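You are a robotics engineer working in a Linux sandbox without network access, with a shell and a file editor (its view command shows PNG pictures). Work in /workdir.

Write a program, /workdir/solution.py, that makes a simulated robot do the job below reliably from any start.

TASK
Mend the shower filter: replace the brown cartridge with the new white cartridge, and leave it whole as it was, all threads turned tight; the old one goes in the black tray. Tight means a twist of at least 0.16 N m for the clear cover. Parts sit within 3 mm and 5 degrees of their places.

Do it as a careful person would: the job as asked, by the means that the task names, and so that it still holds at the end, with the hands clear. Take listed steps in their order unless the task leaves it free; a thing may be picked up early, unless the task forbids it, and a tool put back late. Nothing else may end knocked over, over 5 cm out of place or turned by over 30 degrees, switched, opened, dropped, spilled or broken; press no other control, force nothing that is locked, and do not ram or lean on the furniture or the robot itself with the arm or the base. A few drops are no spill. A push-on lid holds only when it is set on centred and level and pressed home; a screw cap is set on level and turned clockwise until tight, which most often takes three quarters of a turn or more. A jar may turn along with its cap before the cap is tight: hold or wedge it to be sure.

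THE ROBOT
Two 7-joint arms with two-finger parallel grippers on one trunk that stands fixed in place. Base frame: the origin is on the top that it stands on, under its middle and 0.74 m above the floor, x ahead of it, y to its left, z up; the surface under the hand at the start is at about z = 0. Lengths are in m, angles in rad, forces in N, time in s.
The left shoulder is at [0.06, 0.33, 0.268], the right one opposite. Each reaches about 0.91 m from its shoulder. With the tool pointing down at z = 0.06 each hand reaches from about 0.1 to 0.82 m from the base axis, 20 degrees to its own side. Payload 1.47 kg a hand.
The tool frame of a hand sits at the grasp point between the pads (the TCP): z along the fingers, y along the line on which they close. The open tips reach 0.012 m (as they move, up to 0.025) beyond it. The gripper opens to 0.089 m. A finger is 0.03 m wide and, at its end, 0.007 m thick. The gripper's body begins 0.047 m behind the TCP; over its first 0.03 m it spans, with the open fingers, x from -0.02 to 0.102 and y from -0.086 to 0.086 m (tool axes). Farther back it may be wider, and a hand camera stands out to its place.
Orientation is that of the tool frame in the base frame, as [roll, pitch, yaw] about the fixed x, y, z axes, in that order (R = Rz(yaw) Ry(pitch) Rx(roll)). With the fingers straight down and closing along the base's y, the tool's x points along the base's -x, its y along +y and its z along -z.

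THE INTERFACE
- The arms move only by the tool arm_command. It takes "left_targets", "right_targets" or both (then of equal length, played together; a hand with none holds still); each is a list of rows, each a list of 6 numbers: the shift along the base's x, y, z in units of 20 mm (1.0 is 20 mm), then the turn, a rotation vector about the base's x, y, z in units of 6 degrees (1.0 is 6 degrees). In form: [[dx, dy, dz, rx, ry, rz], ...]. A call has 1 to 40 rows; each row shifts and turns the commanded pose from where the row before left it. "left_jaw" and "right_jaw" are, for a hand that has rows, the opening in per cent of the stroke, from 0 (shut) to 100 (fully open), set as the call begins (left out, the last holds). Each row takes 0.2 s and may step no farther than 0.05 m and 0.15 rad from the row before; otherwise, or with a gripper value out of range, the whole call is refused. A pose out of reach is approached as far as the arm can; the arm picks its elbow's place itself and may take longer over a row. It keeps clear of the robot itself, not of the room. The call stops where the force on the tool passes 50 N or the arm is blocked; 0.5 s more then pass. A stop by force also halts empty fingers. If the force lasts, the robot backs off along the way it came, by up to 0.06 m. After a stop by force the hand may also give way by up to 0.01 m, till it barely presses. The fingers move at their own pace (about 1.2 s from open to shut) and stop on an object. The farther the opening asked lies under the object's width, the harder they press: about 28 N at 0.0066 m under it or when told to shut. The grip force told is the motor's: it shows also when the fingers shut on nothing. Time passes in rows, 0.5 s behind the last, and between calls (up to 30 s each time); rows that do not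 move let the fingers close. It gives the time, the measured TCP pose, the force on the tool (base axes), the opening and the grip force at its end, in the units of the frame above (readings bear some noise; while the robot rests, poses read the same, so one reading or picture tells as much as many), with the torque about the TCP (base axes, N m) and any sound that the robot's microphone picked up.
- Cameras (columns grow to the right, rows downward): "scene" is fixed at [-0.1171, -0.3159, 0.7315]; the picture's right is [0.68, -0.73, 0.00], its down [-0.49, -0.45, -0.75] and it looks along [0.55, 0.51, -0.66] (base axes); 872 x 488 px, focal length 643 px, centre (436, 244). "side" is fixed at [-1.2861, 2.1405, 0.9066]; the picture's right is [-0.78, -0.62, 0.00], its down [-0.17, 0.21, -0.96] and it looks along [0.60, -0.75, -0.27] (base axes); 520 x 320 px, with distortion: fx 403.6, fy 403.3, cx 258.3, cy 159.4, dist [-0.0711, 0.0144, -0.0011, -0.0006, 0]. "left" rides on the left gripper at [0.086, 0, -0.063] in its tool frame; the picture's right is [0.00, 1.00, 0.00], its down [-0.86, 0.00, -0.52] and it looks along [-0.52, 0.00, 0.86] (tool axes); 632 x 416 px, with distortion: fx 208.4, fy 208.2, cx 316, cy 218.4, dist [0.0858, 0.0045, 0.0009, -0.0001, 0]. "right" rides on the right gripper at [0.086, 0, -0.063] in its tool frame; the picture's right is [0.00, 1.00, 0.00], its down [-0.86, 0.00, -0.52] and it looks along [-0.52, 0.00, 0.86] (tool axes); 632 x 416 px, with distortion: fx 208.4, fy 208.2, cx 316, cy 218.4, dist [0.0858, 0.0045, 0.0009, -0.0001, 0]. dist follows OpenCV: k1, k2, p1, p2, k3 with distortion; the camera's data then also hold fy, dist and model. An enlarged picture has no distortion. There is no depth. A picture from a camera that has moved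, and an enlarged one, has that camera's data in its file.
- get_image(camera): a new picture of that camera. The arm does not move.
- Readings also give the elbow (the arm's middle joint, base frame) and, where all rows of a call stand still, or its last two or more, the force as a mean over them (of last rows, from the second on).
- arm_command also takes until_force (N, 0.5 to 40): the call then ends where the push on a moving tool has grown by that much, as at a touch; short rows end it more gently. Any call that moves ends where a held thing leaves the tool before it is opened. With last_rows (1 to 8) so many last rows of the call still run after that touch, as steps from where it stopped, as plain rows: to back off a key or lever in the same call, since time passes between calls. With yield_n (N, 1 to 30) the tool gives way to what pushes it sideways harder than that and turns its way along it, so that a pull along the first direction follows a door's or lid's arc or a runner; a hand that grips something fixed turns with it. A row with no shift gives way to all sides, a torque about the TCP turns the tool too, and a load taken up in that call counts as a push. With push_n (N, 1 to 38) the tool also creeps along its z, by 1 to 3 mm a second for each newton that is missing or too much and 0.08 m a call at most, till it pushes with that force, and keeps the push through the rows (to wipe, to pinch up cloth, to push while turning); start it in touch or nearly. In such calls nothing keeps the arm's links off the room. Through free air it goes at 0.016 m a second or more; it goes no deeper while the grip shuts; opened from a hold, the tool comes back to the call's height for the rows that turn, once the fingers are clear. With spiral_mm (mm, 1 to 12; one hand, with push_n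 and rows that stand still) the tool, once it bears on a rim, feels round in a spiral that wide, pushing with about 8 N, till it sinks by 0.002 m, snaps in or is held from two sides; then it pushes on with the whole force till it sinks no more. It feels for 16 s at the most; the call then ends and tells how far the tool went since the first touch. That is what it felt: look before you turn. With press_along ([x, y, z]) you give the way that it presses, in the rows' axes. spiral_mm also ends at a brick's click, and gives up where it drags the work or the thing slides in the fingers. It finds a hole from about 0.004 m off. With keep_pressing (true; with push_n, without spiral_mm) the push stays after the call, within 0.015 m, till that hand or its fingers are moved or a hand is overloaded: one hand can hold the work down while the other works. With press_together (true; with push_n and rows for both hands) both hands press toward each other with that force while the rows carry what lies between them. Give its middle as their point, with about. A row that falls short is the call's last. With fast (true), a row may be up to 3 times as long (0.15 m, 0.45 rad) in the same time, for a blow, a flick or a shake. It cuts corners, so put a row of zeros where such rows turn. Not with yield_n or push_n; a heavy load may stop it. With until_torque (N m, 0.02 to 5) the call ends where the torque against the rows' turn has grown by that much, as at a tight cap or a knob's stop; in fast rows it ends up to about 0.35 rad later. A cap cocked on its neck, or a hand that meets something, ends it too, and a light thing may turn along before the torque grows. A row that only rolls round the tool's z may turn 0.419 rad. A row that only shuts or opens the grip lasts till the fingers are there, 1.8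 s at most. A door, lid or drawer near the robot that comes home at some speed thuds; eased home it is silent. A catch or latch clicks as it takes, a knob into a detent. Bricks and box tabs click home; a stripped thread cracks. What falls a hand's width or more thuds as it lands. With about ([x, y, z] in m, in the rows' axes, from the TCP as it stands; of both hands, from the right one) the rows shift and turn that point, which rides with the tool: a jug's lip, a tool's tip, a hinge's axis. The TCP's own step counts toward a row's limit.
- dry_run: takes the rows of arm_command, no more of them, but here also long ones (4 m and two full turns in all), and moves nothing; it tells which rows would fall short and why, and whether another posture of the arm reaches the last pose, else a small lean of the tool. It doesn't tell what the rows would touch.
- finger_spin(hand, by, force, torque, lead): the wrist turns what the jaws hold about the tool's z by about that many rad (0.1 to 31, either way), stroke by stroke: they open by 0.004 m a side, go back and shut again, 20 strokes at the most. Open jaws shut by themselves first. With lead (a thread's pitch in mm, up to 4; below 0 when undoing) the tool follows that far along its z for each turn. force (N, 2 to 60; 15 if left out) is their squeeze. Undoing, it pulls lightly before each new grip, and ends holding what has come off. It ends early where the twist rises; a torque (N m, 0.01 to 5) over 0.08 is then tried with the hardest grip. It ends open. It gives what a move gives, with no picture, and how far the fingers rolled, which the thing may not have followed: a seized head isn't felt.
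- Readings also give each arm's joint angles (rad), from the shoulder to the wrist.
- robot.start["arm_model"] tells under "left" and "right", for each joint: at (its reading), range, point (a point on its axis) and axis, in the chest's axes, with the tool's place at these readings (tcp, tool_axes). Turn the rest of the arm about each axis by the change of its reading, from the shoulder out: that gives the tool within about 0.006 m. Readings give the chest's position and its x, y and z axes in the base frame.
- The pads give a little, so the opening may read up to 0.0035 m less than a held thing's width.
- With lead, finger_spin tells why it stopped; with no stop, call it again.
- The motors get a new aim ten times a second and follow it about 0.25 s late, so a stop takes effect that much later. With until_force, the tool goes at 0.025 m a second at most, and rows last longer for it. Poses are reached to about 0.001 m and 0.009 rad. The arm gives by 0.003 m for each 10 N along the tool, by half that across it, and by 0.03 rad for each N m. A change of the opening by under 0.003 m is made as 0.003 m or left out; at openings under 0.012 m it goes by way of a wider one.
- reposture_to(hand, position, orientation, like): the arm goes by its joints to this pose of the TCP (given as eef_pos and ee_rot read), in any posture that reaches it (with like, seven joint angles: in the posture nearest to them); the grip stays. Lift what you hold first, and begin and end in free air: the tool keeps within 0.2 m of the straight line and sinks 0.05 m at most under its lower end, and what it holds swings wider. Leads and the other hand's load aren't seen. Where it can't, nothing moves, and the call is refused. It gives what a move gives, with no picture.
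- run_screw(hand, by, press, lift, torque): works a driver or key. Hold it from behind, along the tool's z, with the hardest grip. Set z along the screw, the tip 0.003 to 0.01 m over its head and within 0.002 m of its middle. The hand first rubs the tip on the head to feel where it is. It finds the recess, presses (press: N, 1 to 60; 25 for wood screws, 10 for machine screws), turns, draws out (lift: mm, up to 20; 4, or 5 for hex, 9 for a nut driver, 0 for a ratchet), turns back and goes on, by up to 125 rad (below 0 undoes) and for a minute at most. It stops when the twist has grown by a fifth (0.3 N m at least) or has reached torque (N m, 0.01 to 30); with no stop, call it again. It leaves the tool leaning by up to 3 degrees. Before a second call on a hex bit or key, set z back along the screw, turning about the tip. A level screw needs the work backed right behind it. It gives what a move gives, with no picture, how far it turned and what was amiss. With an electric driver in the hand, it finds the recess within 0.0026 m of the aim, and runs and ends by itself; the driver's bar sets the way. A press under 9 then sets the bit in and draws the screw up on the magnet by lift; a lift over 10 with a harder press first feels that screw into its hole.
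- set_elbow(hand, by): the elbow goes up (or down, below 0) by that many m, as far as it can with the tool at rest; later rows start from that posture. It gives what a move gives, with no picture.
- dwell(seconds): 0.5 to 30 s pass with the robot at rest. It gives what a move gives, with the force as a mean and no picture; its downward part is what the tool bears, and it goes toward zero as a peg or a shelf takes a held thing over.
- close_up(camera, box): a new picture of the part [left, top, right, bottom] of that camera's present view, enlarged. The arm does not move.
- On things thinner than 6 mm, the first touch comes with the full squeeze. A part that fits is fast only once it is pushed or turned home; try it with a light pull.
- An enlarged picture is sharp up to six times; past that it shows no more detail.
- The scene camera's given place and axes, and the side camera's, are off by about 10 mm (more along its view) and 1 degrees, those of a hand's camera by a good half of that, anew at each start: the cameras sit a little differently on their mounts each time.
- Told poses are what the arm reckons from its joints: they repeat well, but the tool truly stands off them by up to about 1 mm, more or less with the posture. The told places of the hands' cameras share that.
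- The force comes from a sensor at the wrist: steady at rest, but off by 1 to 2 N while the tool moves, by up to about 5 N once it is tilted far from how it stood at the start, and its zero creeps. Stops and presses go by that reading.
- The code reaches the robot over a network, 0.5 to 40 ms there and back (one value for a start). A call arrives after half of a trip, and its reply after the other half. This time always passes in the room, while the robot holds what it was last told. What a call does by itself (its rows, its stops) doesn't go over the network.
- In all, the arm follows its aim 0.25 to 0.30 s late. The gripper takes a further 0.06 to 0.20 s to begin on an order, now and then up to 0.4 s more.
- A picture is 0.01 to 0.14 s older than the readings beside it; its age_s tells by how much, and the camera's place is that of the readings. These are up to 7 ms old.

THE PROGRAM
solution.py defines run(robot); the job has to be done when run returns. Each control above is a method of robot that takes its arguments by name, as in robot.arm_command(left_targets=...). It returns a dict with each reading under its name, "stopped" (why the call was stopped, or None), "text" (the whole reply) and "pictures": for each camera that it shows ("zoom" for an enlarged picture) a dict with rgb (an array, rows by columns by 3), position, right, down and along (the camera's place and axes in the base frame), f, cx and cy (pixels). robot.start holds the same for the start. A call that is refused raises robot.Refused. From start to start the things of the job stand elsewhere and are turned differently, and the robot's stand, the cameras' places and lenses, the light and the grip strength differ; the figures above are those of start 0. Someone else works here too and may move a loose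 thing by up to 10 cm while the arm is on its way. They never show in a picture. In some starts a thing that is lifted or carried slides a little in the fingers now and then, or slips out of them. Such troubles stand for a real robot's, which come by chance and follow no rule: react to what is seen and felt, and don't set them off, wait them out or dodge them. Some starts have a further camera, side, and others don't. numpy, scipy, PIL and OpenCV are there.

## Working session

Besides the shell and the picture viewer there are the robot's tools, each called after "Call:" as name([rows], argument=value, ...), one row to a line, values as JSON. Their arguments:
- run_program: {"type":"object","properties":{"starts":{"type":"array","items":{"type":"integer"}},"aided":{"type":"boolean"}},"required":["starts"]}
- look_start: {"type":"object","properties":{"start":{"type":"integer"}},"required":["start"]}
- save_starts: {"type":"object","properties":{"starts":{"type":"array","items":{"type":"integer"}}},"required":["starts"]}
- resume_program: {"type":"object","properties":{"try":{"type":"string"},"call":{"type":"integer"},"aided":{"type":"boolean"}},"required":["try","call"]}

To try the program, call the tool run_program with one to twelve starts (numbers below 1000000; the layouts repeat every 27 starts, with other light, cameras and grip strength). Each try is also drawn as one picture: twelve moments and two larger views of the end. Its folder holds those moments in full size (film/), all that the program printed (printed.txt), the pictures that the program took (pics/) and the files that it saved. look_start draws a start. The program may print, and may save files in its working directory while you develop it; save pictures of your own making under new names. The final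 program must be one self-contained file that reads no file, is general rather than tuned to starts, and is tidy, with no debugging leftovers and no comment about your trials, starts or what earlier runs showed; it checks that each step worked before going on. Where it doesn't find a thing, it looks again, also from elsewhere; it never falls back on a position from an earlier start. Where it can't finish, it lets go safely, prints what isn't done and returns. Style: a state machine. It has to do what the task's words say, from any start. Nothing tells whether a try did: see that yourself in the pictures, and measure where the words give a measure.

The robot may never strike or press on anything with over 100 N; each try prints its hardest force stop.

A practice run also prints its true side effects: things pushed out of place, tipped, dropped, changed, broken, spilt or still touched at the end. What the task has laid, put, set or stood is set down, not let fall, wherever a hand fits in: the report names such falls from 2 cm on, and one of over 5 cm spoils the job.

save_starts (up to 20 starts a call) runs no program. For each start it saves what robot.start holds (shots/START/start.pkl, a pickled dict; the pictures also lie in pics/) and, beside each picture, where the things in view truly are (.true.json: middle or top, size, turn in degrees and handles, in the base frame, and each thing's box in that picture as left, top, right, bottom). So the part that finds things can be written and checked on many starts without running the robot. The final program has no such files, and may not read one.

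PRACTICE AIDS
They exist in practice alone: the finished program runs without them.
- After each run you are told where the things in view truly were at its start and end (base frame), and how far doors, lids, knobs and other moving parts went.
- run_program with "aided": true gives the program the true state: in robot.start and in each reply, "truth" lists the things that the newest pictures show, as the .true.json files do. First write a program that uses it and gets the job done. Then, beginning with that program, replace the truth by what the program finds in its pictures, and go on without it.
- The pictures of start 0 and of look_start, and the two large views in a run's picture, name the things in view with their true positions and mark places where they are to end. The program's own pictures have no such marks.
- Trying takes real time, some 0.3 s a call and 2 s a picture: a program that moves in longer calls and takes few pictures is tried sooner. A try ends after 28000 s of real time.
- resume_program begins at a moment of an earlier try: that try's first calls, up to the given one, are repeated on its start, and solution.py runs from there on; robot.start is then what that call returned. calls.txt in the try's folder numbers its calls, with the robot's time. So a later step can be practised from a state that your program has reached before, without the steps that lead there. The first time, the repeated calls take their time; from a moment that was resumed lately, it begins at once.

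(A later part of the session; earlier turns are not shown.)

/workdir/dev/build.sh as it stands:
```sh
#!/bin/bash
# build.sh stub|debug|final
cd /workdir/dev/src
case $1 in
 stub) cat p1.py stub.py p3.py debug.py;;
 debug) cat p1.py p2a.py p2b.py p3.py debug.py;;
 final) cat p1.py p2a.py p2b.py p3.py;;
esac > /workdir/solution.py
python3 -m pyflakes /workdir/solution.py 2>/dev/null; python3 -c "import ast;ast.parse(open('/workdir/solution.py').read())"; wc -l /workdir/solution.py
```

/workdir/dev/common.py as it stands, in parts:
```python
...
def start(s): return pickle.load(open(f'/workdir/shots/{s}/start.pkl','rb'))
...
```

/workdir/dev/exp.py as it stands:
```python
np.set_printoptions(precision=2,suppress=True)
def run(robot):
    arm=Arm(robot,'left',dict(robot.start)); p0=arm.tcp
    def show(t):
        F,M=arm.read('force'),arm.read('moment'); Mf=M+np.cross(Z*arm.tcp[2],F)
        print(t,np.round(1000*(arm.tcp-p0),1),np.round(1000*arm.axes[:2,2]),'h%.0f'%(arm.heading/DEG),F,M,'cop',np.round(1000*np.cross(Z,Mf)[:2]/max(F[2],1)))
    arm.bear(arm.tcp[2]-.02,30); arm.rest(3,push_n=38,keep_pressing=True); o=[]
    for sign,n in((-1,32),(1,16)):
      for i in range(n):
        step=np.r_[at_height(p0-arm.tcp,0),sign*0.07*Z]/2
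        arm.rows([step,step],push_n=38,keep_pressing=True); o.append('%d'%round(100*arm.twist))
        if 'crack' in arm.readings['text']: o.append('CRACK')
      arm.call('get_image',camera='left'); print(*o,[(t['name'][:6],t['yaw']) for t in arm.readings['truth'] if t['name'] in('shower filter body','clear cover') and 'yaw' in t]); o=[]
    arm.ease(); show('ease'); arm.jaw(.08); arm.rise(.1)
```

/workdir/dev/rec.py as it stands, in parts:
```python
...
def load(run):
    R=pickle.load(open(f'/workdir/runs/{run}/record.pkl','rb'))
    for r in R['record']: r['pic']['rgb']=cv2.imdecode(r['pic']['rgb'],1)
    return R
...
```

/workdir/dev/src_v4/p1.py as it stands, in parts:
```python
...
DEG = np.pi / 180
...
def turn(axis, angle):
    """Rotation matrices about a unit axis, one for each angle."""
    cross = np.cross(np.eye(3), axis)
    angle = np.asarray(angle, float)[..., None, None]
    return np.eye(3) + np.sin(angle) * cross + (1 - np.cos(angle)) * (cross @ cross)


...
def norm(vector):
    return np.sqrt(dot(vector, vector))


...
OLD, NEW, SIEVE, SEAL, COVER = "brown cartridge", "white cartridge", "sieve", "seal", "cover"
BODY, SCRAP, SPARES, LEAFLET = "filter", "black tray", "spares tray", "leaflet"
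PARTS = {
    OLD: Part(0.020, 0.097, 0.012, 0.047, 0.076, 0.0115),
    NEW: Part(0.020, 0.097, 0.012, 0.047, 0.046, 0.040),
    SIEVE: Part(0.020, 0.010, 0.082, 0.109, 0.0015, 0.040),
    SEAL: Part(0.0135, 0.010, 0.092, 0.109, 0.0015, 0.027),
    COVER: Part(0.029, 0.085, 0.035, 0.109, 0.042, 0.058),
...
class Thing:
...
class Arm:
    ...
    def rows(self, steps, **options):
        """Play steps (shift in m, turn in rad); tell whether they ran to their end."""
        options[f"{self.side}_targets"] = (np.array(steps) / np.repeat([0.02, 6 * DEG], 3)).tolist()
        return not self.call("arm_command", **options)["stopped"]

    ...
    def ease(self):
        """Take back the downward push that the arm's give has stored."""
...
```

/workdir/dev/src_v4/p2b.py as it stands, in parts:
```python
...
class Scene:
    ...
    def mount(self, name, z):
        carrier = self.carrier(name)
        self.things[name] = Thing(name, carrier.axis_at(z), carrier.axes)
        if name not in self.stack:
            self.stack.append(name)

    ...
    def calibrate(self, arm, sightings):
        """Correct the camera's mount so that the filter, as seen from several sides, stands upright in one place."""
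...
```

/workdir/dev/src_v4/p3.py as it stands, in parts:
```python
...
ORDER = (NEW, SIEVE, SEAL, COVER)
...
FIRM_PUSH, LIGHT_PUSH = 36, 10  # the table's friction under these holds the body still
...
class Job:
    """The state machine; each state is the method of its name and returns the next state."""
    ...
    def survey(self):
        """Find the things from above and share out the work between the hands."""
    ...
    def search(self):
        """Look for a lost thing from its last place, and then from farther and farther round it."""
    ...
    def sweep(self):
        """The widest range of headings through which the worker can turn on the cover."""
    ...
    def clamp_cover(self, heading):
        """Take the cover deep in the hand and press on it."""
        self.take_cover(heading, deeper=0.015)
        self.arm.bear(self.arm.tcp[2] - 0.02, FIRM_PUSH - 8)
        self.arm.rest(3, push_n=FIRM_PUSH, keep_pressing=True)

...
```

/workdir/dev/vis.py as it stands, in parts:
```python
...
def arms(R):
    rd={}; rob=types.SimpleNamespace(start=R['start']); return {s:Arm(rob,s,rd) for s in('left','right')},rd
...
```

Call:
run_program(starts=[8100,8101,8102,8103,8104,8105,8106,8107,8108,8109,8110,8111])

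```text
start 8100: the program ran to its end; ended at 644 s after 426 calls; force stops 0; side effects: none; picture: runs/057_start8100/film.png
truly, at the start (base frame, m): shower filter body middle [0.373, 0.172, 0.024], turned -86.0 degrees; white cartridge middle [0.29, 0.33, 0.054], turned -84.0 degrees; steel sieve middle [0.373, 0.172, 0.087], turned -86.0 degrees; red seal middle [0.373, 0.172, 0.097], turned -86.0 degrees; clear cover middle [0.373, 0.172, 0.078], turned -86.0 degrees; brown cartridge middle [0.373, 0.172, 0.061], turned -86.0 degrees; black tray top [0.348, -0.063, 0.005], turned -57.0 degrees; spares tray middle [0.316, 0.377, 0.008], turned -84.0 degrees; shower filter leaflet middle [0.598, 0.224, 0.133], turned -89.0 degrees; black tray middle [0.348, -0.063, 0.011], turned -57.0 degrees; toy boat middle [0.25, 0.7, 0.018], turned -20.0 degrees
truly, at the end (base frame, m): shower filter body middle [0.39, 0.167, 0.024], turned -100.0 degrees; white cartridge middle [0.389, 0.166, 0.061], turned -166.0 degrees; steel sieve middle [0.389, 0.167, 0.087], turned 119.0 degrees; red seal middle [0.389, 0.166, 0.097], turned 125.0 degrees; clear cover middle [0.39, 0.167, 0.078], turned 30.0 degrees; brown cartridge middle [0.348, -0.063, 0.054], turned 142.0 degrees; black tray top [0.348, -0.063, 0.005], turned -57.0 degrees; spares tray middle [0.316, 0.377, 0.008], turned -84.0 degrees; toy boat middle [0.25, 0.7, 0.018], turned -20.0 degrees
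Done: the cartridge is replaced and the cover tightened with at least 0.21 N m.

start 8101: the program ran to its end; ended at 825 s after 582 calls; force stops 0; side effects: none; picture: runs/057_start8101/film.png
truly, at the start (base frame, m): shower filter body middle [0.551, -0.085, 0.024], turned 95.0 degrees; white cartridge middle [0.464, -0.217, 0.054], turned 91.0 degrees; steel sieve middle [0.551, -0.085, 0.087], turned 95.0 degrees; red seal middle [0.551, -0.085, 0.097], turned 95.0 degrees; clear cover middle [0.551, -0.085, 0.078], turned 95.0 degrees; brown cartridge middle [0.551, -0.085, 0.061], turned 95.0 degrees; black tray top [0.458, 0.118, 0.005], turned 50.0 degrees; black tray middle [0.458, 0.118, 0.011], turned 50.0 degrees; shower filter leaflet middle [0.188, 0.018, 0.133], turned 91.0 degrees; spares tray middle [0.435, -0.263, 0.008], turned 91.0 degrees
truly, at the end (base frame, m): shower filter body middle [0.561, -0.085, 0.024], turned 119.0 degrees; white cartridge middle [0.561, -0.086, 0.061], turned 107.0 degrees; steel sieve middle [0.562, -0.086, 0.087], turned 70.0 degrees; red seal middle [0.562, -0.086, 0.097], turned -122.0 degrees; clear cover middle [0.561, -0.085, 0.078], turned -81.0 degrees; brown cartridge middle [0.455, 0.121, 0.054], turned 123.0 degrees; black tray top [0.458, 0.118, 0.005], turned 50.0 degrees; toy boat middle [0.5, -0.6, 0.018], turned 160.0 degrees; spares tray middle [0.435, -0.263, 0.008], turned 91.0 degrees
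park: the cover slipped from the fingers
pick: the cover slipped from the fingers
Done: the cartridge is replaced and the cover tightened with at least 0.21 N m.

start 8102: the program ran to its end; ended at 642 s after 434 calls; force stops 0; side effects: none; picture: runs/057_start8102/film.png
truly, at the start (base frame, m): shower filter body middle [0.346, 0.134, 0.024], turned -95.0 degrees; white cartridge middle [0.241, 0.279, 0.054], turned -90.0 degrees; steel sieve middle [0.346, 0.134, 0.087], turned -95.0 degrees; red seal middle [0.346, 0.134, 0.097], turned -95.0 degrees; clear cover middle [0.346, 0.134, 0.078], turned -95.0 degrees; brown cartridge middle [0.346, 0.134, 0.061], turned -95.0 degrees; black tray top [0.212, -0.059, 0.005], turned -76.0 degrees; shower filter leaflet middle [0.537, 0.023, 0.133], turned -85.0 degrees; spares tray middle [0.271, 0.324, 0.008], turned -90.0 degrees; toy boat middle [0.2, 0.65, 0.018], turned -20.0 degrees; black tray middle [0.212, -0.059, 0.011], turned -76.0 degrees
truly, at the end (base frame, m): shower filter body middle [0.353, 0.127, 0.024], turned -89.0 degrees; white cartridge middle [0.352, 0.127, 0.061], turned 83.0 degrees; steel sieve middle [0.352, 0.127, 0.087], turned 142.0 degrees; red seal middle [0.352, 0.126, 0.097], turned 151.0 degrees; clear cover middle [0.353, 0.127, 0.078], turned 54.0 degrees; brown cartridge middle [0.198, -0.06, 0.054], turned 144.0 degrees; black tray top [0.212, -0.059, 0.005], turned -76.0 degrees; spares tray middle [0.271, 0.324, 0.008], turned -90.0 degrees; toy boat middle [0.2, 0.65, 0.018], turned -20.0 degrees
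Done: the cartridge is replaced and the cover tightened with at least 0.23 N m.

start 8103: the program ran to its end; ended at 668 s after 438 calls; force stops 0; side effects: none; picture: runs/057_start8103/film.png
truly, at the start (base frame, m): shower filter body middle [0.223, 0.12, 0.024], turned -95.0 degrees; white cartridge middle [0.234, 0.266, 0.054], turned -94.0 degrees; steel sieve middle [0.223, 0.12, 0.087], turned -95.0 degrees; red seal middle [0.223, 0.12, 0.097], turned -95.0 degrees; clear cover middle [0.223, 0.12, 0.078], turned -95.0 degrees; brown cartridge middle [0.223, 0.12, 0.061], turned -95.0 degrees; black tray top [0.257, -0.085, 0.005], turned -95.0 degrees; shower filter leaflet middle [0.552, 0.143, 0.133], turned -101.0 degrees; black tray middle [0.257, -0.085, 0.011], turned -95.0 degrees; spares tray middle [0.267, 0.309, 0.008], turned -94.0 degrees; toy boat middle [0.2, 0.65, 0.018], turned -20.0 degrees
truly, at the end (base frame, m): shower filter body middle [0.231, 0.103, 0.024], turned -146.0 degrees; white cartridge middle [0.231, 0.103, 0.061], turned 149.0 degrees; steel sieve middle [0.23, 0.103, 0.087], turned -148.0 degrees; red seal middle [0.23, 0.104, 0.097], turned 12.0 degrees; clear cover middle [0.231, 0.103, 0.078], turned -13.0 degrees; brown cartridge middle [0.256, -0.086, 0.054], turned 91.0 degrees; black tray top [0.257, -0.085, 0.005], turned -95.0 degrees; spares tray middle [0.267, 0.309, 0.008], turned -94.0 degrees; toy boat middle [0.2, 0.65, 0.018], turned -20.0 degrees
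Done: the cartridge is replaced and the cover tightened with at least 0.20 N m.

start 8104: the program ran to its end; ended at 835 s after 590 calls; force stops 0; side effects: none; picture: runs/057_start8104/film.png
truly, at the start (base frame, m): shower filter body middle [0.296, 0.112, 0.024], turned -69.0 degrees; white cartridge middle [0.246, 0.266, 0.054], turned -87.0 degrees; steel sieve middle [0.296, 0.112, 0.087], turned -69.0 degrees; red seal middle [0.296, 0.112, 0.097], turned -69.0 degrees; clear cover middle [0.296, 0.112, 0.078], turned -69.0 degrees; brown cartridge middle [0.296, 0.112, 0.061], turned -69.0 degrees; black tray top [0.231, -0.105, 0.005], turned -77.0 degrees; shower filter leaflet middle [0.548, 0.14, 0.133], turned -100.0 degrees; spares tray middle [0.274, 0.312, 0.008], turned -87.0 degrees; black tray middle [0.231, -0.105, 0.011], turned -77.0 degrees
truly, at the end (base frame, m): shower filter body middle [0.297, 0.107, 0.024], turned -47.0 degrees; white cartridge middle [0.298, 0.107, 0.061], turned -112.0 degrees; steel sieve middle [0.297, 0.107, 0.087], turned -118.0 degrees; red seal middle [0.298, 0.107, 0.097], turned -129.0 degrees; clear cover middle [0.297, 0.107, 0.078], turned 175.0 degrees; brown cartridge middle [0.231, -0.104, 0.054], turned 169.0 degrees; black tray top [0.231, -0.105, 0.005], turned -77.0 degrees; spares tray middle [0.274, 0.312, 0.008], turned -87.0 degrees; toy boat middle [0.2, 0.65, 0.018], turned -20.0 degrees
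pull: the brown cartridge slipped from the fingers
pick: the white cartridge slipped from the fingers
Done: the cartridge is replaced and the cover tightened with at least 0.21 N m.

start 8105: the program ran to its end; ended at 650 s after 423 calls; force stops 0; side effects: none; picture: runs/057_start8105/film.png
truly, at the start (base frame, m): shower filter body middle [0.2, 0.045, 0.024], turned -119.0 degrees; white cartridge middle [0.29, 0.189, 0.054], turned -84.0 degrees; steel sieve middle [0.2, 0.045, 0.087], turned -119.0 degrees; red seal middle [0.2, 0.045, 0.097], turned -119.0 degrees; clear cover middle [0.2, 0.045, 0.078], turned -119.0 degrees; brown cartridge middle [0.2, 0.045, 0.061], turned -119.0 degrees; black tray top [0.306, -0.107, 0.005], turned -89.0 degrees; shower filter leaflet middle [0.595, 0.005, 0.133], turned -83.0 degrees; spares tray middle [0.315, 0.237, 0.008], turned -84.0 degrees; black tray middle [0.306, -0.107, 0.011], turned -89.0 degrees
truly, at the end (base frame, m): shower filter body middle [0.201, 0.038, 0.024], turned -76.0 degrees; white cartridge middle [0.201, 0.039, 0.061], turned -145.0 degrees; steel sieve middle [0.201, 0.039, 0.087], turned -65.0 degrees; red seal middle [0.201, 0.038, 0.097], turned 35.0 degrees; clear cover middle [0.201, 0.038, 0.078], turned -24.0 degrees; brown cartridge middle [0.303, -0.108, 0.054], turned 86.0 degrees; black tray top [0.306, -0.107, 0.005], turned -89.0 degrees; toy boat middle [0.25, 0.6, 0.018], turned -20.0 degrees; spares tray middle [0.315, 0.237, 0.008], turned -84.0 degrees
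Done: the cartridge is replaced and the cover tightened with at least 0.23 N m.

start 8106: the program ran to its end; ended at 671 s after 448 calls; force stops 0; side effects: none; picture: runs/057_start8106/film.png
truly, at the start (base frame, m): shower filter body middle [0.31, 0.095, 0.024], turned -74.0 degrees; white cartridge middle [0.243, 0.267, 0.054], turned -86.0 degrees; steel sieve middle [0.31, 0.095, 0.087], turned -74.0 degrees; clear cover middle [0.31, 0.095, 0.078], turned -74.0 degrees; brown cartridge middle [0.31, 0.095, 0.061], turned -74.0 degrees; black tray top [0.26, -0.075, 0.005], turned -62.0 degrees; shower filter leaflet middle [0.538, 0.122, 0.133], turned -85.0 degrees; spares tray middle [0.27, 0.314, 0.008], turned -86.0 degrees; black tray middle [0.26, -0.075, 0.011], turned -62.0 degrees
truly, at the end (base frame, m): shower filter body middle [0.316, 0.083, 0.024], turned -41.0 degrees; white cartridge middle [0.316, 0.082, 0.061], turned 84.0 degrees; steel sieve middle [0.316, 0.082, 0.087], turned -169.0 degrees; red seal middle [0.317, 0.082, 0.097], turned -47.0 degrees; clear cover middle [0.316, 0.083, 0.078], turned 50.0 degrees; brown cartridge middle [0.27, -0.064, 0.054], turned -69.0 degrees; black tray top [0.26, -0.075, 0.005], turned -62.0 degrees; spares tray middle [0.27, 0.314, 0.008], turned -86.0 degrees; toy boat middle [0.2, 0.65, 0.018], turned -20.0 degrees
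pick: the left hand has no proper grip on the seal
Done: the cartridge is replaced and the cover tightened with at least 0.25 N m.

start 8107: the program ran to its end; ended at 650 s after 422 calls; force stops 0; side effects: none; picture: runs/057_start8107/film.png
truly, at the start (base frame, m): shower filter body middle [0.297, 0.176, 0.024], turned -47.0 degrees; white cartridge middle [0.284, 0.332, 0.054], turned -94.0 degrees; steel sieve middle [0.297, 0.176, 0.087], turned -47.0 degrees; red seal middle [0.297, 0.176, 0.097], turned -47.0 degrees; clear cover middle [0.297, 0.176, 0.078], turned -47.0 degrees; brown cartridge middle [0.297, 0.176, 0.061], turned -47.0 degrees; black tray top [0.281, -0.075, 0.005], turned -99.0 degrees; shower filter leaflet middle [0.598, 0.169, 0.133], turned -83.0 degrees; black tray middle [0.281, -0.075, 0.011], turned -99.0 degrees; spares tray middle [0.317, 0.375, 0.008], turned -94.0 degrees; toy boat middle [0.25, 0.7, 0.018], turned -20.0 degrees
truly, at the end (base frame, m): shower filter body middle [0.304, 0.171, 0.024], turned -26.0 degrees; white cartridge middle [0.304, 0.171, 0.061], turned -148.0 degrees; steel sieve middle [0.305, 0.171, 0.087], turned -67.0 degrees; red seal middle [0.305, 0.17, 0.097], turned -32.0 degrees; clear cover middle [0.304, 0.171, 0.078], turned 107.0 degrees; brown cartridge middle [0.294, -0.066, 0.054], turned 169.0 degrees; black tray top [0.281, -0.075, 0.005], turned -99.0 degrees; spares tray middle [0.317, 0.375, 0.008], turned -94.0 degrees; toy boat middle [0.25, 0.7, 0.018], turned -20.0 degrees
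Done: the cartridge is replaced and the cover tightened with at least 0.23 N m.

start 8108: the program ran to its end; ended at 670 s after 452 calls; force stops 0; side effects: none; picture: runs/057_start8108/film.png
truly, at the start (base frame, m): shower filter body middle [0.381, 0.186, 0.024], turned -139.0 degrees; white cartridge middle [0.287, 0.337, 0.054], turned -95.0 degrees; steel sieve middle [0.381, 0.186, 0.087], turned -139.0 degrees; red seal middle [0.381, 0.186, 0.097], turned -139.0 degrees; clear cover middle [0.381, 0.186, 0.078], turned -139.0 degrees; brown cartridge middle [0.381, 0.186, 0.061], turned -139.0 degrees; black tray top [0.28, -0.059, 0.005], turned -107.0 degrees; spares tray middle [0.321, 0.379, 0.008], turned -95.0 degrees; shower filter leaflet middle [0.593, 0.181, 0.133], turned -101.0 degrees; black tray middle [0.28, -0.059, 0.011], turned -107.0 degrees
truly, at the end (base frame, m): shower filter body middle [0.379, 0.186, 0.024], turned 170.0 degrees; white cartridge middle [0.378, 0.186, 0.061], turned 26.0 degrees; steel sieve middle [0.378, 0.185, 0.087], turned 110.0 degrees; red seal middle [0.378, 0.185, 0.097], turned 138.0 degrees; clear cover middle [0.379, 0.186, 0.078], turned -49.0 degrees; brown cartridge middle [0.281, -0.058, 0.054], turned 152.0 degrees; black tray top [0.28, -0.059, 0.005], turned -107.0 degrees; spares tray middle [0.321, 0.379, 0.008], turned -95.0 degrees; toy boat middle [0.25, 0.7, 0.018], turned -20.0 degrees
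pick: the left hand has no proper grip on the sieve
Done: the cartridge is replaced and the cover tightened with at least 0.17 N m.

start 8109: the program ran to its end; ended at 697 s after 476 calls; force stops 0; side effects: none; picture: runs/057_start8109/film.png
truly, at the start (base frame, m): shower filter body middle [0.202, 0.124, 0.024], turned -124.0 degrees; white cartridge middle [0.291, 0.332, 0.054], turned -94.0 degrees; steel sieve middle [0.202, 0.124, 0.087], turned -124.0 degrees; red seal middle [0.202, 0.124, 0.097], turned -124.0 degrees; clear cover middle [0.202, 0.124, 0.078], turned -124.0 degrees; brown cartridge middle [0.202, 0.124, 0.061], turned -124.0 degrees; black tray top [0.301, -0.06, 0.005], turned -109.0 degrees; shower filter leaflet middle [0.57, 0.201, 0.133], turned -88.0 degrees; black tray middle [0.301, -0.06, 0.011], turned -109.0 degrees; spares tray middle [0.324, 0.375, 0.008], turned -94.0 degrees; toy boat middle [0.25, 0.7, 0.018], turned -20.0 degrees
truly, at the end (base frame, m): shower filter body middle [0.206, 0.113, 0.024], turned 151.0 degrees; white cartridge middle [0.205, 0.113, 0.061], turned 43.0 degrees; steel sieve middle [0.205, 0.113, 0.087], turned 148.0 degrees; red seal middle [0.205, 0.114, 0.097], turned -32.0 degrees; clear cover middle [0.206, 0.113, 0.078], turned -142.0 degrees; brown cartridge middle [0.299, -0.057, 0.054], turned 109.0 degrees; black tray top [0.301, -0.06, 0.005], turned -109.0 degrees; spares tray middle [0.324, 0.375, 0.008], turned -94.0 degrees; toy boat middle [0.25, 0.7, 0.018], turned -20.0 degrees
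tighten: the cover does not get tight
Done: the cartridge is replaced and the cover tightened with at least 0.17 N m.

start 8110: the program ran to its end; ended at 754 s after 526 calls; force stops 0; side effects: none; picture: runs/057_start8110/film.png
truly, at the start (base frame, m): shower filter body middle [0.523, 0.03, 0.024], turned 107.0 degrees; white cartridge middle [0.467, -0.136, 0.054], turned 84.0 degrees; steel sieve middle [0.523, 0.03, 0.087], turned 107.0 degrees; red seal middle [0.523, 0.03, 0.097], turned 107.0 degrees; clear cover middle [0.523, 0.03, 0.078], turned 107.0 degrees; brown cartridge middle [0.523, 0.03, 0.061], turned 107.0 degrees; black tray top [0.508, 0.252, 0.005], turned 65.0 degrees; shower filter leaflet middle [0.185, 0.022, 0.133], turned 89.0 degrees; spares tray middle [0.432, -0.177, 0.008], turned 84.0 degrees; black tray middle [0.508, 0.252, 0.011], turned 65.0 degrees
truly, at the end (base frame, m): shower filter body middle [0.526, 0.034, 0.024], turned 35.0 degrees; white cartridge middle [0.525, 0.034, 0.061], turned 17.0 degrees; steel sieve middle [0.525, 0.034, 0.087], turned 25.0 degrees; red seal middle [0.525, 0.033, 0.097], turned 82.0 degrees; clear cover middle [0.526, 0.034, 0.078], turned 80.0 degrees; brown cartridge middle [0.509, 0.251, 0.054], turned -158.0 degrees; black tray top [0.508, 0.252, 0.005], turned 65.0 degrees; toy boat middle [0.5, -0.5, 0.018], turned 160.0 degrees; folding card middle [0.163, -0.74, 0.132], turned 90.0 degrees
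Done: the cartridge is replaced and the cover tightened with at least 0.20 N m.

start 8111: the program ran to its end; ended at 681 s after 447 calls; force stops 0; side effects: none; picture: runs/057_start8111/film.png
truly, at the start (base frame, m): shower filter body middle [0.3, 0.172, 0.024], turned -38.0 degrees; white cartridge middle [0.285, 0.331, 0.054], turned -89.0 degrees; steel sieve middle [0.3, 0.172, 0.087], turned -38.0 degrees; red seal middle [0.3, 0.172, 0.097], turned -38.0 degrees; clear cover middle [0.3, 0.172, 0.078], turned -38.0 degrees; brown cartridge middle [0.3, 0.172, 0.061], turned -38.0 degrees; black tray top [0.33, -0.074, 0.005], turned -108.0 degrees; black tray middle [0.33, -0.074, 0.011], turned -108.0 degrees; shower filter leaflet middle [0.582, 0.179, 0.133], turned -85.0 degrees; spares tray middle [0.314, 0.376, 0.008], turned -89.0 degrees; toy boat middle [0.25, 0.7, 0.018], turned -20.0 degrees
truly, at the end (base frame, m): shower filter body middle [0.31, 0.168, 0.024], turned -68.0 degrees; white cartridge middle [0.311, 0.168, 0.061], turned -172.0 degrees; steel sieve middle [0.311, 0.167, 0.087], turned -117.0 degrees; red seal middle [0.311, 0.167, 0.097], turned -121.0 degrees; clear cover middle [0.31, 0.168, 0.078], turned 73.0 degrees; brown cartridge middle [0.329, -0.075, 0.054], turned 162.0 degrees; black tray top [0.33, -0.074, 0.005], turned -108.0 degrees; spares tray middle [0.314, 0.376, 0.008], turned -89.0 degrees; toy boat middle [0.25, 0.7, 0.018], turned -20.0 degrees
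pick: the left hand has no proper grip on the sieve
Done: the cartridge is replaced and the cover tightened with at least 0.19 N m.
```

```bash
cd /workdir/runs && for r in 056_start5517 056_start5513 056_start5518 056_start5516; do echo $r; grep -E "loosen/spin" $r/log.txt | sed 's/.*F \[\(.*\)\] Mz \([-0-9.]*\) .*/\2/' | tr '\n' ' '; echo; grep -E " tighten (l|r) " $r/log.txt | sed 's/.*F \[ *[-0-9.]* *[-0-9.]* *\([-0-9.]*\) *\] Mz \([-0-9.]*\) .*/\2(\1)/' | tr '\n' ' '; echo; done; cat ../dev/src/exp.py; tail -32 057_start8108/calls.txt | tr '\n' ';'; ls 057_start8108
```

```text
056_start5517
-0.3 -0.29 -0.23 -0.18 -0.13 
0.06(41.7) 0.08(33.5) 0.13(40.) 0.18(33.7) 0.04(33.) 0.14(35.8) 0.32(35.1) 0.15(33.2) 0.19(31.6) 0.12(36.5) 0.03(39.5) 0.12(36.1) 0.24(35.7) 0.32(36.4) 0.33(38.) 0.1(35.9) 0.14(35.2) 0.24(35.) 0.32(34.1) 0.21(36.7) 
056_start5513
-0.3 -0.26 -0.2 -0.17 -0.1 
0.19(36.) 0.2(34.8) 0.27(34.5) 0.28(36.) 0.31(35.6) 0.42(38.1) 0.42(36.8) 
056_start5518
-0.32 -0.29 -0.26 -0.19 -0.13 
0.15(35.7) 0.11(35.3) 0.19(35.7) 0.27(35.5) 0.26(36.) 0.2(34.9) 0.26(33.1) 0.29(34.4) 0.27(34.8) 0.23(36.9) 0.23(35.5) 0.19(35.) -0.14(36.8) 0.17(34.6) 0.15(34.9) 0.18(35.3) 0.24(34.9) 0.23(37.) 0.33(36.7) 0.36(37.1) 
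056_start5516
-0.32 -0.27 -0.23 -0.19 -0.12 
0.21(35.7) 0.27(34.8) 0.3(38.9) 0.28(36.4) 0.33(35.2) 0.32(36.9) 0.39(38.) 0.34(36.2) 0.26(37.3) 0.15(33.6) 0.15(35.4) 0.23(35.1) 0.28(37.1) 0.35(36.1) 0.31(36.) 0.21(33.8) 0.09(34.6) 0.0(34.4) 0.09(34.9) 0.13(34.1) 


import pickle
np.set_printoptions(precision=4, suppress=True, linewidth=220)
NAMES={BODY:'shower filter body',OLD:'brown cartridge',NEW:'white cartridge',SIEVE:'steel sieve',SEAL:'red seal',COVER:'clear cover',SCRAP:'black tray',SPARES:'spares tray',LEAFLET:'shower filter leaflet'}
class R:
    def __init__(s,robot,start): s._r=robot; s.start=start; s.Refused=robot.Refused
    def __getattr__(s,n): return getattr(s._r,n)
def setup(robot):
    import glob
    here=np.array(robot.start['left_eef_pos']+robot.start['right_eef_pos']) if isinstance(robot.start['left_eef_pos'],list) else np.r_[robot.start['left_eef_pos'],robot.start['right_eef_pos']]
    D=pickle.load(open('/workdir/dev/exp_state.pkl','rb'))
    d=min(D.values(),key=lambda d:norm(d['here']-here))
    job=Job(R(robot,{**d['start'],**robot.start}))
    job.things.update({k:Thing(k,*v) for k,v in d['things'].items()}); job.stack+=d['stack']
    job.arm=job.worker=next(a for a in job.arms if a.side==d['side']); job.arm.mount=d['mount']; job.arm.calibrated=True; job.part=COVER
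    return job
421 637.1 s arm_command;422 638.3 s arm_command;423 639.4 s arm_command;424 640.5 s arm_command;425 641.6 s arm_command;426 642.7 s arm_command;427 643.8 s arm_command;428 644.9 s arm_command;429 646.0 s arm_command;430 647.2 s arm_command;431 648.3 s arm_command;432 649.4 s arm_command;433 650.5 s arm_command;434 651.6 s arm_command;435 652.7 s arm_command;436 653.8 s arm_command;437 655.0 s arm_command;438 655.7 s arm_command;439 656.4 s arm_command;440 657.1 s arm_command;441 657.8 s arm_command;442 658.5 s arm_command;443 659.2 s arm_command;444 660.4 s arm_command;445 661.9 s arm_command;446 664.1 s reposture_to;447 664.1 s get_image;448 664.2 s close_up;449 666.5 s reposture_to;450 666.5 s get_image;451 667.1 s close_up;452 670.0 s reposture_to;calls.txt
film
film.png
pics
printed.txt
solution.py
```

View /workdir/runs/057_start8108/film.png

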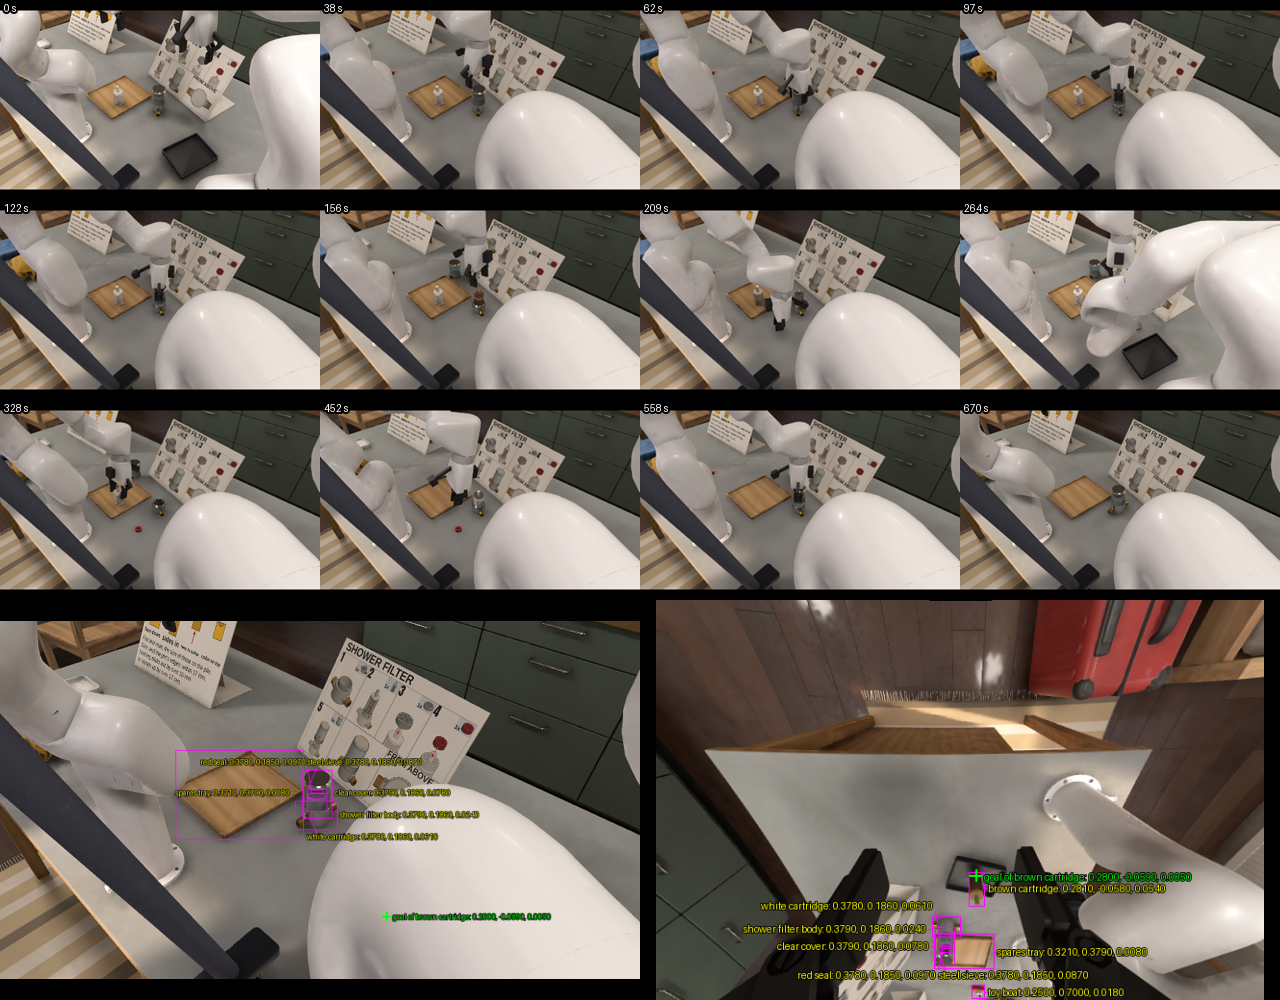

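```bash
cd /workdir/dev && cat > src/exp2.py <<'E'


import pickle
np.set_printoptions(precision=3, suppress=True, linewidth=220)
class R:
    def __init__(s,robot,start): s._r=robot; s.start=start; s.Refused=robot.Refused
    def __getattr__(s,n): return getattr(s._r,n)
CASES=[ # body, scrap, spares, leaflet
 ((.379,.186,170),(.28,-.059,-107),(.321,.379,-95),(.593,.181,-101)),
 ((.206,.113,151),(.301,-.06,-109),(.324,.375,-94),(.57,.201,-88)),
 ((.31,.168,-68),(.33,-.074,-108),(.314,.376,-89),(.582,.179,-85))]
def run(robot):
    st=pickle.load(open('/workdir/runs/056_start5517/record.pkl','rb'))['start']
    job=Job(R(robot,{**st,**robot.start}))
    if robot.start['clock']>0:
        T={t['name']:t for c in('scene','left','right') for t in robot.get_image(camera=c)['truth']}; b=T['shower filter body']
        case=min(CASES,key=lambda c:norm(np.array(c[0][:2])-b['centre'][:2]))
        for k,(x,y,a) in zip((BODY,SCRAP,SPARES,LEAFLET),case): job.things[k]=Thing(k,np.array([x,y,0]),turn(Z,a*DEG))
        for k in ORDER: job.scene.mount(k,PARTS[k].seat)
        job.arm=job.worker=job.arms[0]
    else: job.survey()
    job.part=COVER; job.calibrate(); arm=job.arm
    def rel():
        T={t['name']:t for t in robot.get_image(camera='left')['truth']}; g=lambda n:T[n]['yaw'] if n in T else np.nan
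        return g('shower filter body'),g('clear cover')
    print('yaws',rel())
    job.clamp_cover(job.sweep()[0]); out=[]
    for step in range(24):
        arm.rows([np.r_[0,0,0,Z*2.5*DEG],np.zeros(6)],push_n=FIRM_PUSH,keep_pressing=True); out.append(-arm.twist)
    print(np.array(out)); print('yaws',rel()); arm.ease()
E
cat src/p1.py src/p2a.py src/p2b.py src/p3.py src/exp2.py > ../solution.py; tail -1 ../runs/057_start8109/calls.txt ../runs/057_start8111/calls.txt 2>/dev/null || tail -qn1 ../runs/057_start8109/calls.txt ../runs/057_start8111/calls.txt
```

```text
476 697.1 s reposture_to
447 681.0 s reposture_to
```

Call:
resume_program(try="057_start8108", call=452, aided=true)

```text
start 8108: the program ran to its end; ended at 728 s after 61 calls; force stops 0; side effects: filter bell is still touched; picture: runs/058_start8108/film.png
truly, at the start (base frame, m): shower filter body middle [0.381, 0.186, 0.024], turned -139.0 degrees; white cartridge middle [0.287, 0.337, 0.054], turned -95.0 degrees; steel sieve middle [0.381, 0.186, 0.087], turned -139.0 degrees; red seal middle [0.381, 0.186, 0.097], turned -139.0 degrees; clear cover middle [0.381, 0.186, 0.078], turned -139.0 degrees; brown cartridge middle [0.381, 0.186, 0.061], turned -139.0 degrees; black tray top [0.28, -0.059, 0.005], turned -107.0 degrees; spares tray middle [0.321, 0.379, 0.008], turned -95.0 degrees; shower filter leaflet middle [0.593, 0.181, 0.133], turned -101.0 degrees; black tray middle [0.28, -0.059, 0.011], turned -107.0 degrees
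truly, at the end (base frame, m): shower filter body middle [0.377, 0.184, 0.024], turned 172.0 degrees; white cartridge middle [0.377, 0.184, 0.061], turned 29.0 degrees; steel sieve middle [0.377, 0.184, 0.087], turned 113.0 degrees; red seal middle [0.377, 0.184, 0.097], turned 141.0 degrees; clear cover middle [0.377, 0.184, 0.079], turned 10.0 degrees; brown cartridge middle [0.281, -0.058, 0.054], turned 152.0 degrees; black tray top [0.28, -0.059, 0.005], turned -107.0 degrees; shower filter leaflet middle [0.593, 0.181, 0.133], turned -101.0 degrees; spares tray middle [0.321, 0.379, 0.008], turned -95.0 degrees; black tray middle [0.28, -0.059, 0.011], turned -107.0 degrees
yaws (170.0, -49.0)
[0.24 0.26 0.31 0.33 0.31 0.29 0.27 0.22 0.2  0.18 0.16 0.07 0.05 0.06 0.03 0.06 0.08 0.08 0.03 0.05 0.07 0.07 0.09 0.05]
yaws (174.0, 10.0)
```

Call:
resume_program(try="057_start8109", call=476, aided=true)

```text
start 8109: the program ran to its end; ended at 758 s after 62 calls; force stops 0; side effects: filter bell is still touched; picture: runs/059_start8109/film.png
truly, at the start (base frame, m): shower filter body middle [0.202, 0.124, 0.024], turned -124.0 degrees; white cartridge middle [0.291, 0.332, 0.054], turned -94.0 degrees; steel sieve middle [0.202, 0.124, 0.087], turned -124.0 degrees; red seal middle [0.202, 0.124, 0.097], turned -124.0 degrees; clear cover middle [0.202, 0.124, 0.078], turned -124.0 degrees; brown cartridge middle [0.202, 0.124, 0.061], turned -124.0 degrees; black tray top [0.301, -0.06, 0.005], turned -109.0 degrees; shower filter leaflet middle [0.57, 0.201, 0.133], turned -88.0 degrees; black tray middle [0.301, -0.06, 0.011], turned -109.0 degrees; spares tray middle [0.324, 0.375, 0.008], turned -94.0 degrees; toy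 boat middle [0.25, 0.7, 0.018], turned -20.0 degrees
truly, at the end (base frame, m): shower filter body middle [0.204, 0.109, 0.024], turned 162.0 degrees; white cartridge middle [0.204, 0.109, 0.061], turned 54.0 degrees; steel sieve middle [0.204, 0.109, 0.088], turned 159.0 degrees; red seal middle [0.204, 0.109, 0.098], turned -22.0 degrees; clear cover middle [0.205, 0.109, 0.079], turned -82.0 degrees; brown cartridge middle [0.299, -0.057, 0.054], turned 109.0 degrees; black tray top [0.301, -0.06, 0.005], turned -109.0 degrees; black tray middle [0.301, -0.06, 0.011], turned -109.0 degrees; spares tray middle [0.324, 0.375, 0.008], turned -94.0 degrees; shower filter leaflet middle [0.57, 0.201, 0.133], turned -88.0 degrees
yaws (151.0, -142.0)
[ 0.17  0.3   0.31  0.32  0.29  0.27  0.24  0.2  -0.05  0.15  0.13 -0.01  0.05 -0.    0.08  0.05 -0.01  0.07  0.01  0.02 -0.02  0.05  0.02  0.06]
yaws (162.0, -82.0)
```

Call:
run_program(starts=[8108], aided=true)

```text
start 8108: the program ran to its end; ended at 93 s after 74 calls; force stops 0; side effects: filter bell is still touched; picture: runs/060_start8108/film.png
truly, at the start (base frame, m): shower filter body middle [0.381, 0.186, 0.024], turned -139.0 degrees; white cartridge middle [0.287, 0.337, 0.054], turned -95.0 degrees; steel sieve middle [0.381, 0.186, 0.087], turned -139.0 degrees; red seal middle [0.381, 0.186, 0.097], turned -139.0 degrees; clear cover middle [0.381, 0.186, 0.078], turned -139.0 degrees; brown cartridge middle [0.381, 0.186, 0.061], turned -139.0 degrees; black tray top [0.28, -0.059, 0.005], turned -107.0 degrees; spares tray middle [0.321, 0.379, 0.008], turned -95.0 degrees; shower filter leaflet middle [0.593, 0.181, 0.133], turned -101.0 degrees; black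 tray middle [0.28, -0.059, 0.011], turned -107.0 degrees
truly, at the end (base frame, m): shower filter body middle [0.382, 0.184, 0.024], turned -133.0 degrees; white cartridge middle [0.287, 0.337, 0.054], turned -95.0 degrees; steel sieve middle [0.383, 0.184, 0.087], turned -133.0 degrees; red seal middle [0.383, 0.184, 0.097], turned -133.0 degrees; clear cover middle [0.383, 0.184, 0.078], turned -81.0 degrees; brown cartridge middle [0.382, 0.184, 0.061], turned -133.0 degrees; black tray top [0.28, -0.059, 0.005], turned -107.0 degrees; shower filter leaflet middle [0.593, 0.181, 0.133], turned -101.0 degrees; spares tray middle [0.321, 0.379, 0.008], turned -95.0 degrees; black tray middle [0.28, -0.059, 0.011], turned -107.0 degrees
yaws (-139.0, -139.0)
[0.18 0.24 0.27 0.28 0.27 0.27 0.22 0.23 0.19 0.16 0.15 0.13 0.1  0.03 0.04 0.07 0.05 0.05 0.04 0.06 0.06 0.05 0.08 0.05]
yaws (-132.0, -80.0)
```

```bash
cd /workdir/dev && ./build.sh final && cmp ../solution.py final_v2.txt; cat ../runs/05[046]_*/log.txt ../runs/049_*/log.txt | grep -E "V sight fit (0\.[5-9]|1)[0-9.]* filte" | sed 's/.*yaw \([-0-9]*\).*/\1/' | python3 -c "
import sys,numpy as np
a=np.abs(np.array([float(x) for x in sys.stdin])); print(len(a),np.percentile(a,[50,90,99,100]),np.sort(a)[-25:])"
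grep -E "STATE|T shower filter body" ../runs/056_start5512/log.txt | cut -c1-70 | awk '{printf "%s | ", ($1=="STATE")?$2:$(NF-1)}'
```

```text
1969 /workdir/solution.py
1019 [ 0.    1.   18.82 88.  ] [12. 12. 12. 12. 13. 13. 13. 14. 14. 16. 17. 18. 18. 18. 19. 19. 19. 21.
 23. 24. 27. 82. 87. 88. 88.]
survey | calibrate | loosen | unscrew | -36.0 | park | recover | search | unscrew | -91.0 | park | pull | park | recover | search | pick | park | pull | discard | pick | fit | press | pick | fit | press | pick | fit | press | pick | fit | screw | tighten | -145.0 | check | -151.0 | finish | 
```

```bash
cd /workdir/runs && python3 - <<'E'
import glob,re,numpy as np
tot=[];pre=[]
for f in sorted(glob.glob('049_*/log.txt')+glob.glob('05[0146]_*/log.txt')):
    st=None;ys=[];p=None;first=None
    for l in open(f):
        if l.startswith('STATE'): st=l.split()[1:3]; 
        if l.startswith('STATE tighten') and p is None: p=len(ys)
        m=re.search(r'T shower filter body \[.*\] (\S+) ',l)
        if m: ys.append(float(m[1]))
        m=re.search(r'V (sight fit (0\.[5-9]|1)\S*|calibrate \[.*?\]) filte .*yaw (-?\d+)',l)
        if m and abs(int(m[3]))>15: print(f[:13],st,l.strip()[:100])
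    import pickle
    s=pickle.load(open(f.replace('log.txt','record.pkl'),'rb'))
    y0=next(r['truth']['filter']['yaw'] for r in s['record'] if r['truth']['filter'])
    u=np.degrees(np.unwrap(np.radians([y0]+ys))); tot.append(round(u[-1]-u[0]))
print(sorted(tot))
E
```

```text
049_start2707 ['calibrate', 'cover'] V sight fit 0.64 filte e[0.1 6.1] yaw 19 cover e[ 0.1  6.1 -0.5] tilt 0/0
049_start5405 ['survey', 'None'] V sight fit 0.54 filte e[-10.2  -2.6] yaw -19 cover e[-10.2  -2.6  -0.5] tilt 0/0
049_start5411 ['loosen', 'cover'] V sight fit 0.54 filte e[0.5 0.3] yaw 24 cover e[ 0.5  0.3 -0.5] tilt 0/0
049_start5414 ['pick', 'sieve'] V sight fit 0.68 filte e[-0.1  0.1] yaw 16 sieve e[-0.1 -0.1 -0. ] tilt 0/0
050_start5408 ['pull', 'seal'] V sight fit 0.67 filte e[-0.7  0.5] yaw -82 seal e[-0.7  0.4 -0. ] tilt 0/0
050_start5408 ['pull', 'seal'] V sight fit 0.63 filte e[-0.7  0.8] yaw -87 seal e[-0.4  0.7 -0. ] tilt 0/0
050_start5412 ['pull', 'seal'] V sight fit 0.60 filte e[ 0.3 -0. ] yaw 88 seal e[ 0.4  0.  -0. ] tilt 0/0
050_start5412 ['pull', 'seal'] V sight fit 0.61 filte e[0.5 0.5] yaw 88 seal e[ 0.8  0.7 -0. ] tilt 0/0
050_start5420 ['calibrate', 'cover'] V sight fit 0.61 filte e[-3.3 -0.8] yaw 23 cover e[-3.3 -0.8 -0.5] tilt 0/0
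050_start5420 ['pick', 'sieve'] V sight fit 0.66 filte e[-0.1  0.2] yaw 18 sieve e[-0.3  0.3 -0. ] tilt 0/0
051_start5430 ['pick', 'sieve'] V sight fit 0.69 filte e[-0.3  0.5] yaw 19 sieve e[-0.2  0.4 -0. ] tilt 0/0
051_start5432 ['survey', 'None'] V sight fit 0.57 filte e[-6.1  6.2] yaw -20 cover e[-6.1  6.2 -0.5] tilt 0/0
054_start5455 ['screw', 'cover'] V sight fit 0.70 filte e[-0.8  1.7] yaw -18 cover e[-0.8  1.7 -0.5] tilt 0/0
056_start5510 ['calibrate', 'cover'] V sight fit 0.62 filte e[0.5 4.7] yaw 27 cover e[ 0.5  4.7 -0.5] tilt 0/0
056_start5510 ['calibrate', 'cover'] V calibrate [-0.0009 -0.003   0.0006 -0.0022 -0.0086 -0.0035] filte e[0.1 0.6] yaw 27
056_start5512 ['unscrew', 'cover'] V sight fit 0.65 filte e[0.1 0.1] yaw 21 cover e[ 0.1  0.1 -0.5] tilt 0/0
056_start5515 ['calibrate', 'cover'] V sight fit 0.62 filte e[1.1 2.5] yaw 18 cover e[ 1.1  2.5 -0.5] tilt 0/0
056_start5519 ['fit', 'cover'] V sight fit 0.64 filte e[-0.   0.1] yaw 19 seal e[-0.4  0.1 -0. ] tilt 1/0
056_start5520 ['pull', 'brown'] V sight fit 0.64 filte e[-0.2 -0.5] yaw -17 brown e[-0.3  0.4 -0.5] tilt 0/0
[-119, -118, -82, -79, -73, -60, -59, -58, -54, -52, -50, -49, -48, -46, -45, -44, -42, -42, -41, -31, -28, -19, -11, -8, -8, -8, -6, -6, -5, -2, 1, 4, 7, 8, 12, 12, 15, 17, 18, 20, 20, 22, 23, 25, 27, 29, 30, 31, 31, 32, 32, 35, 39, 46, 46, 50, 54, 57, 61, 1461]
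```

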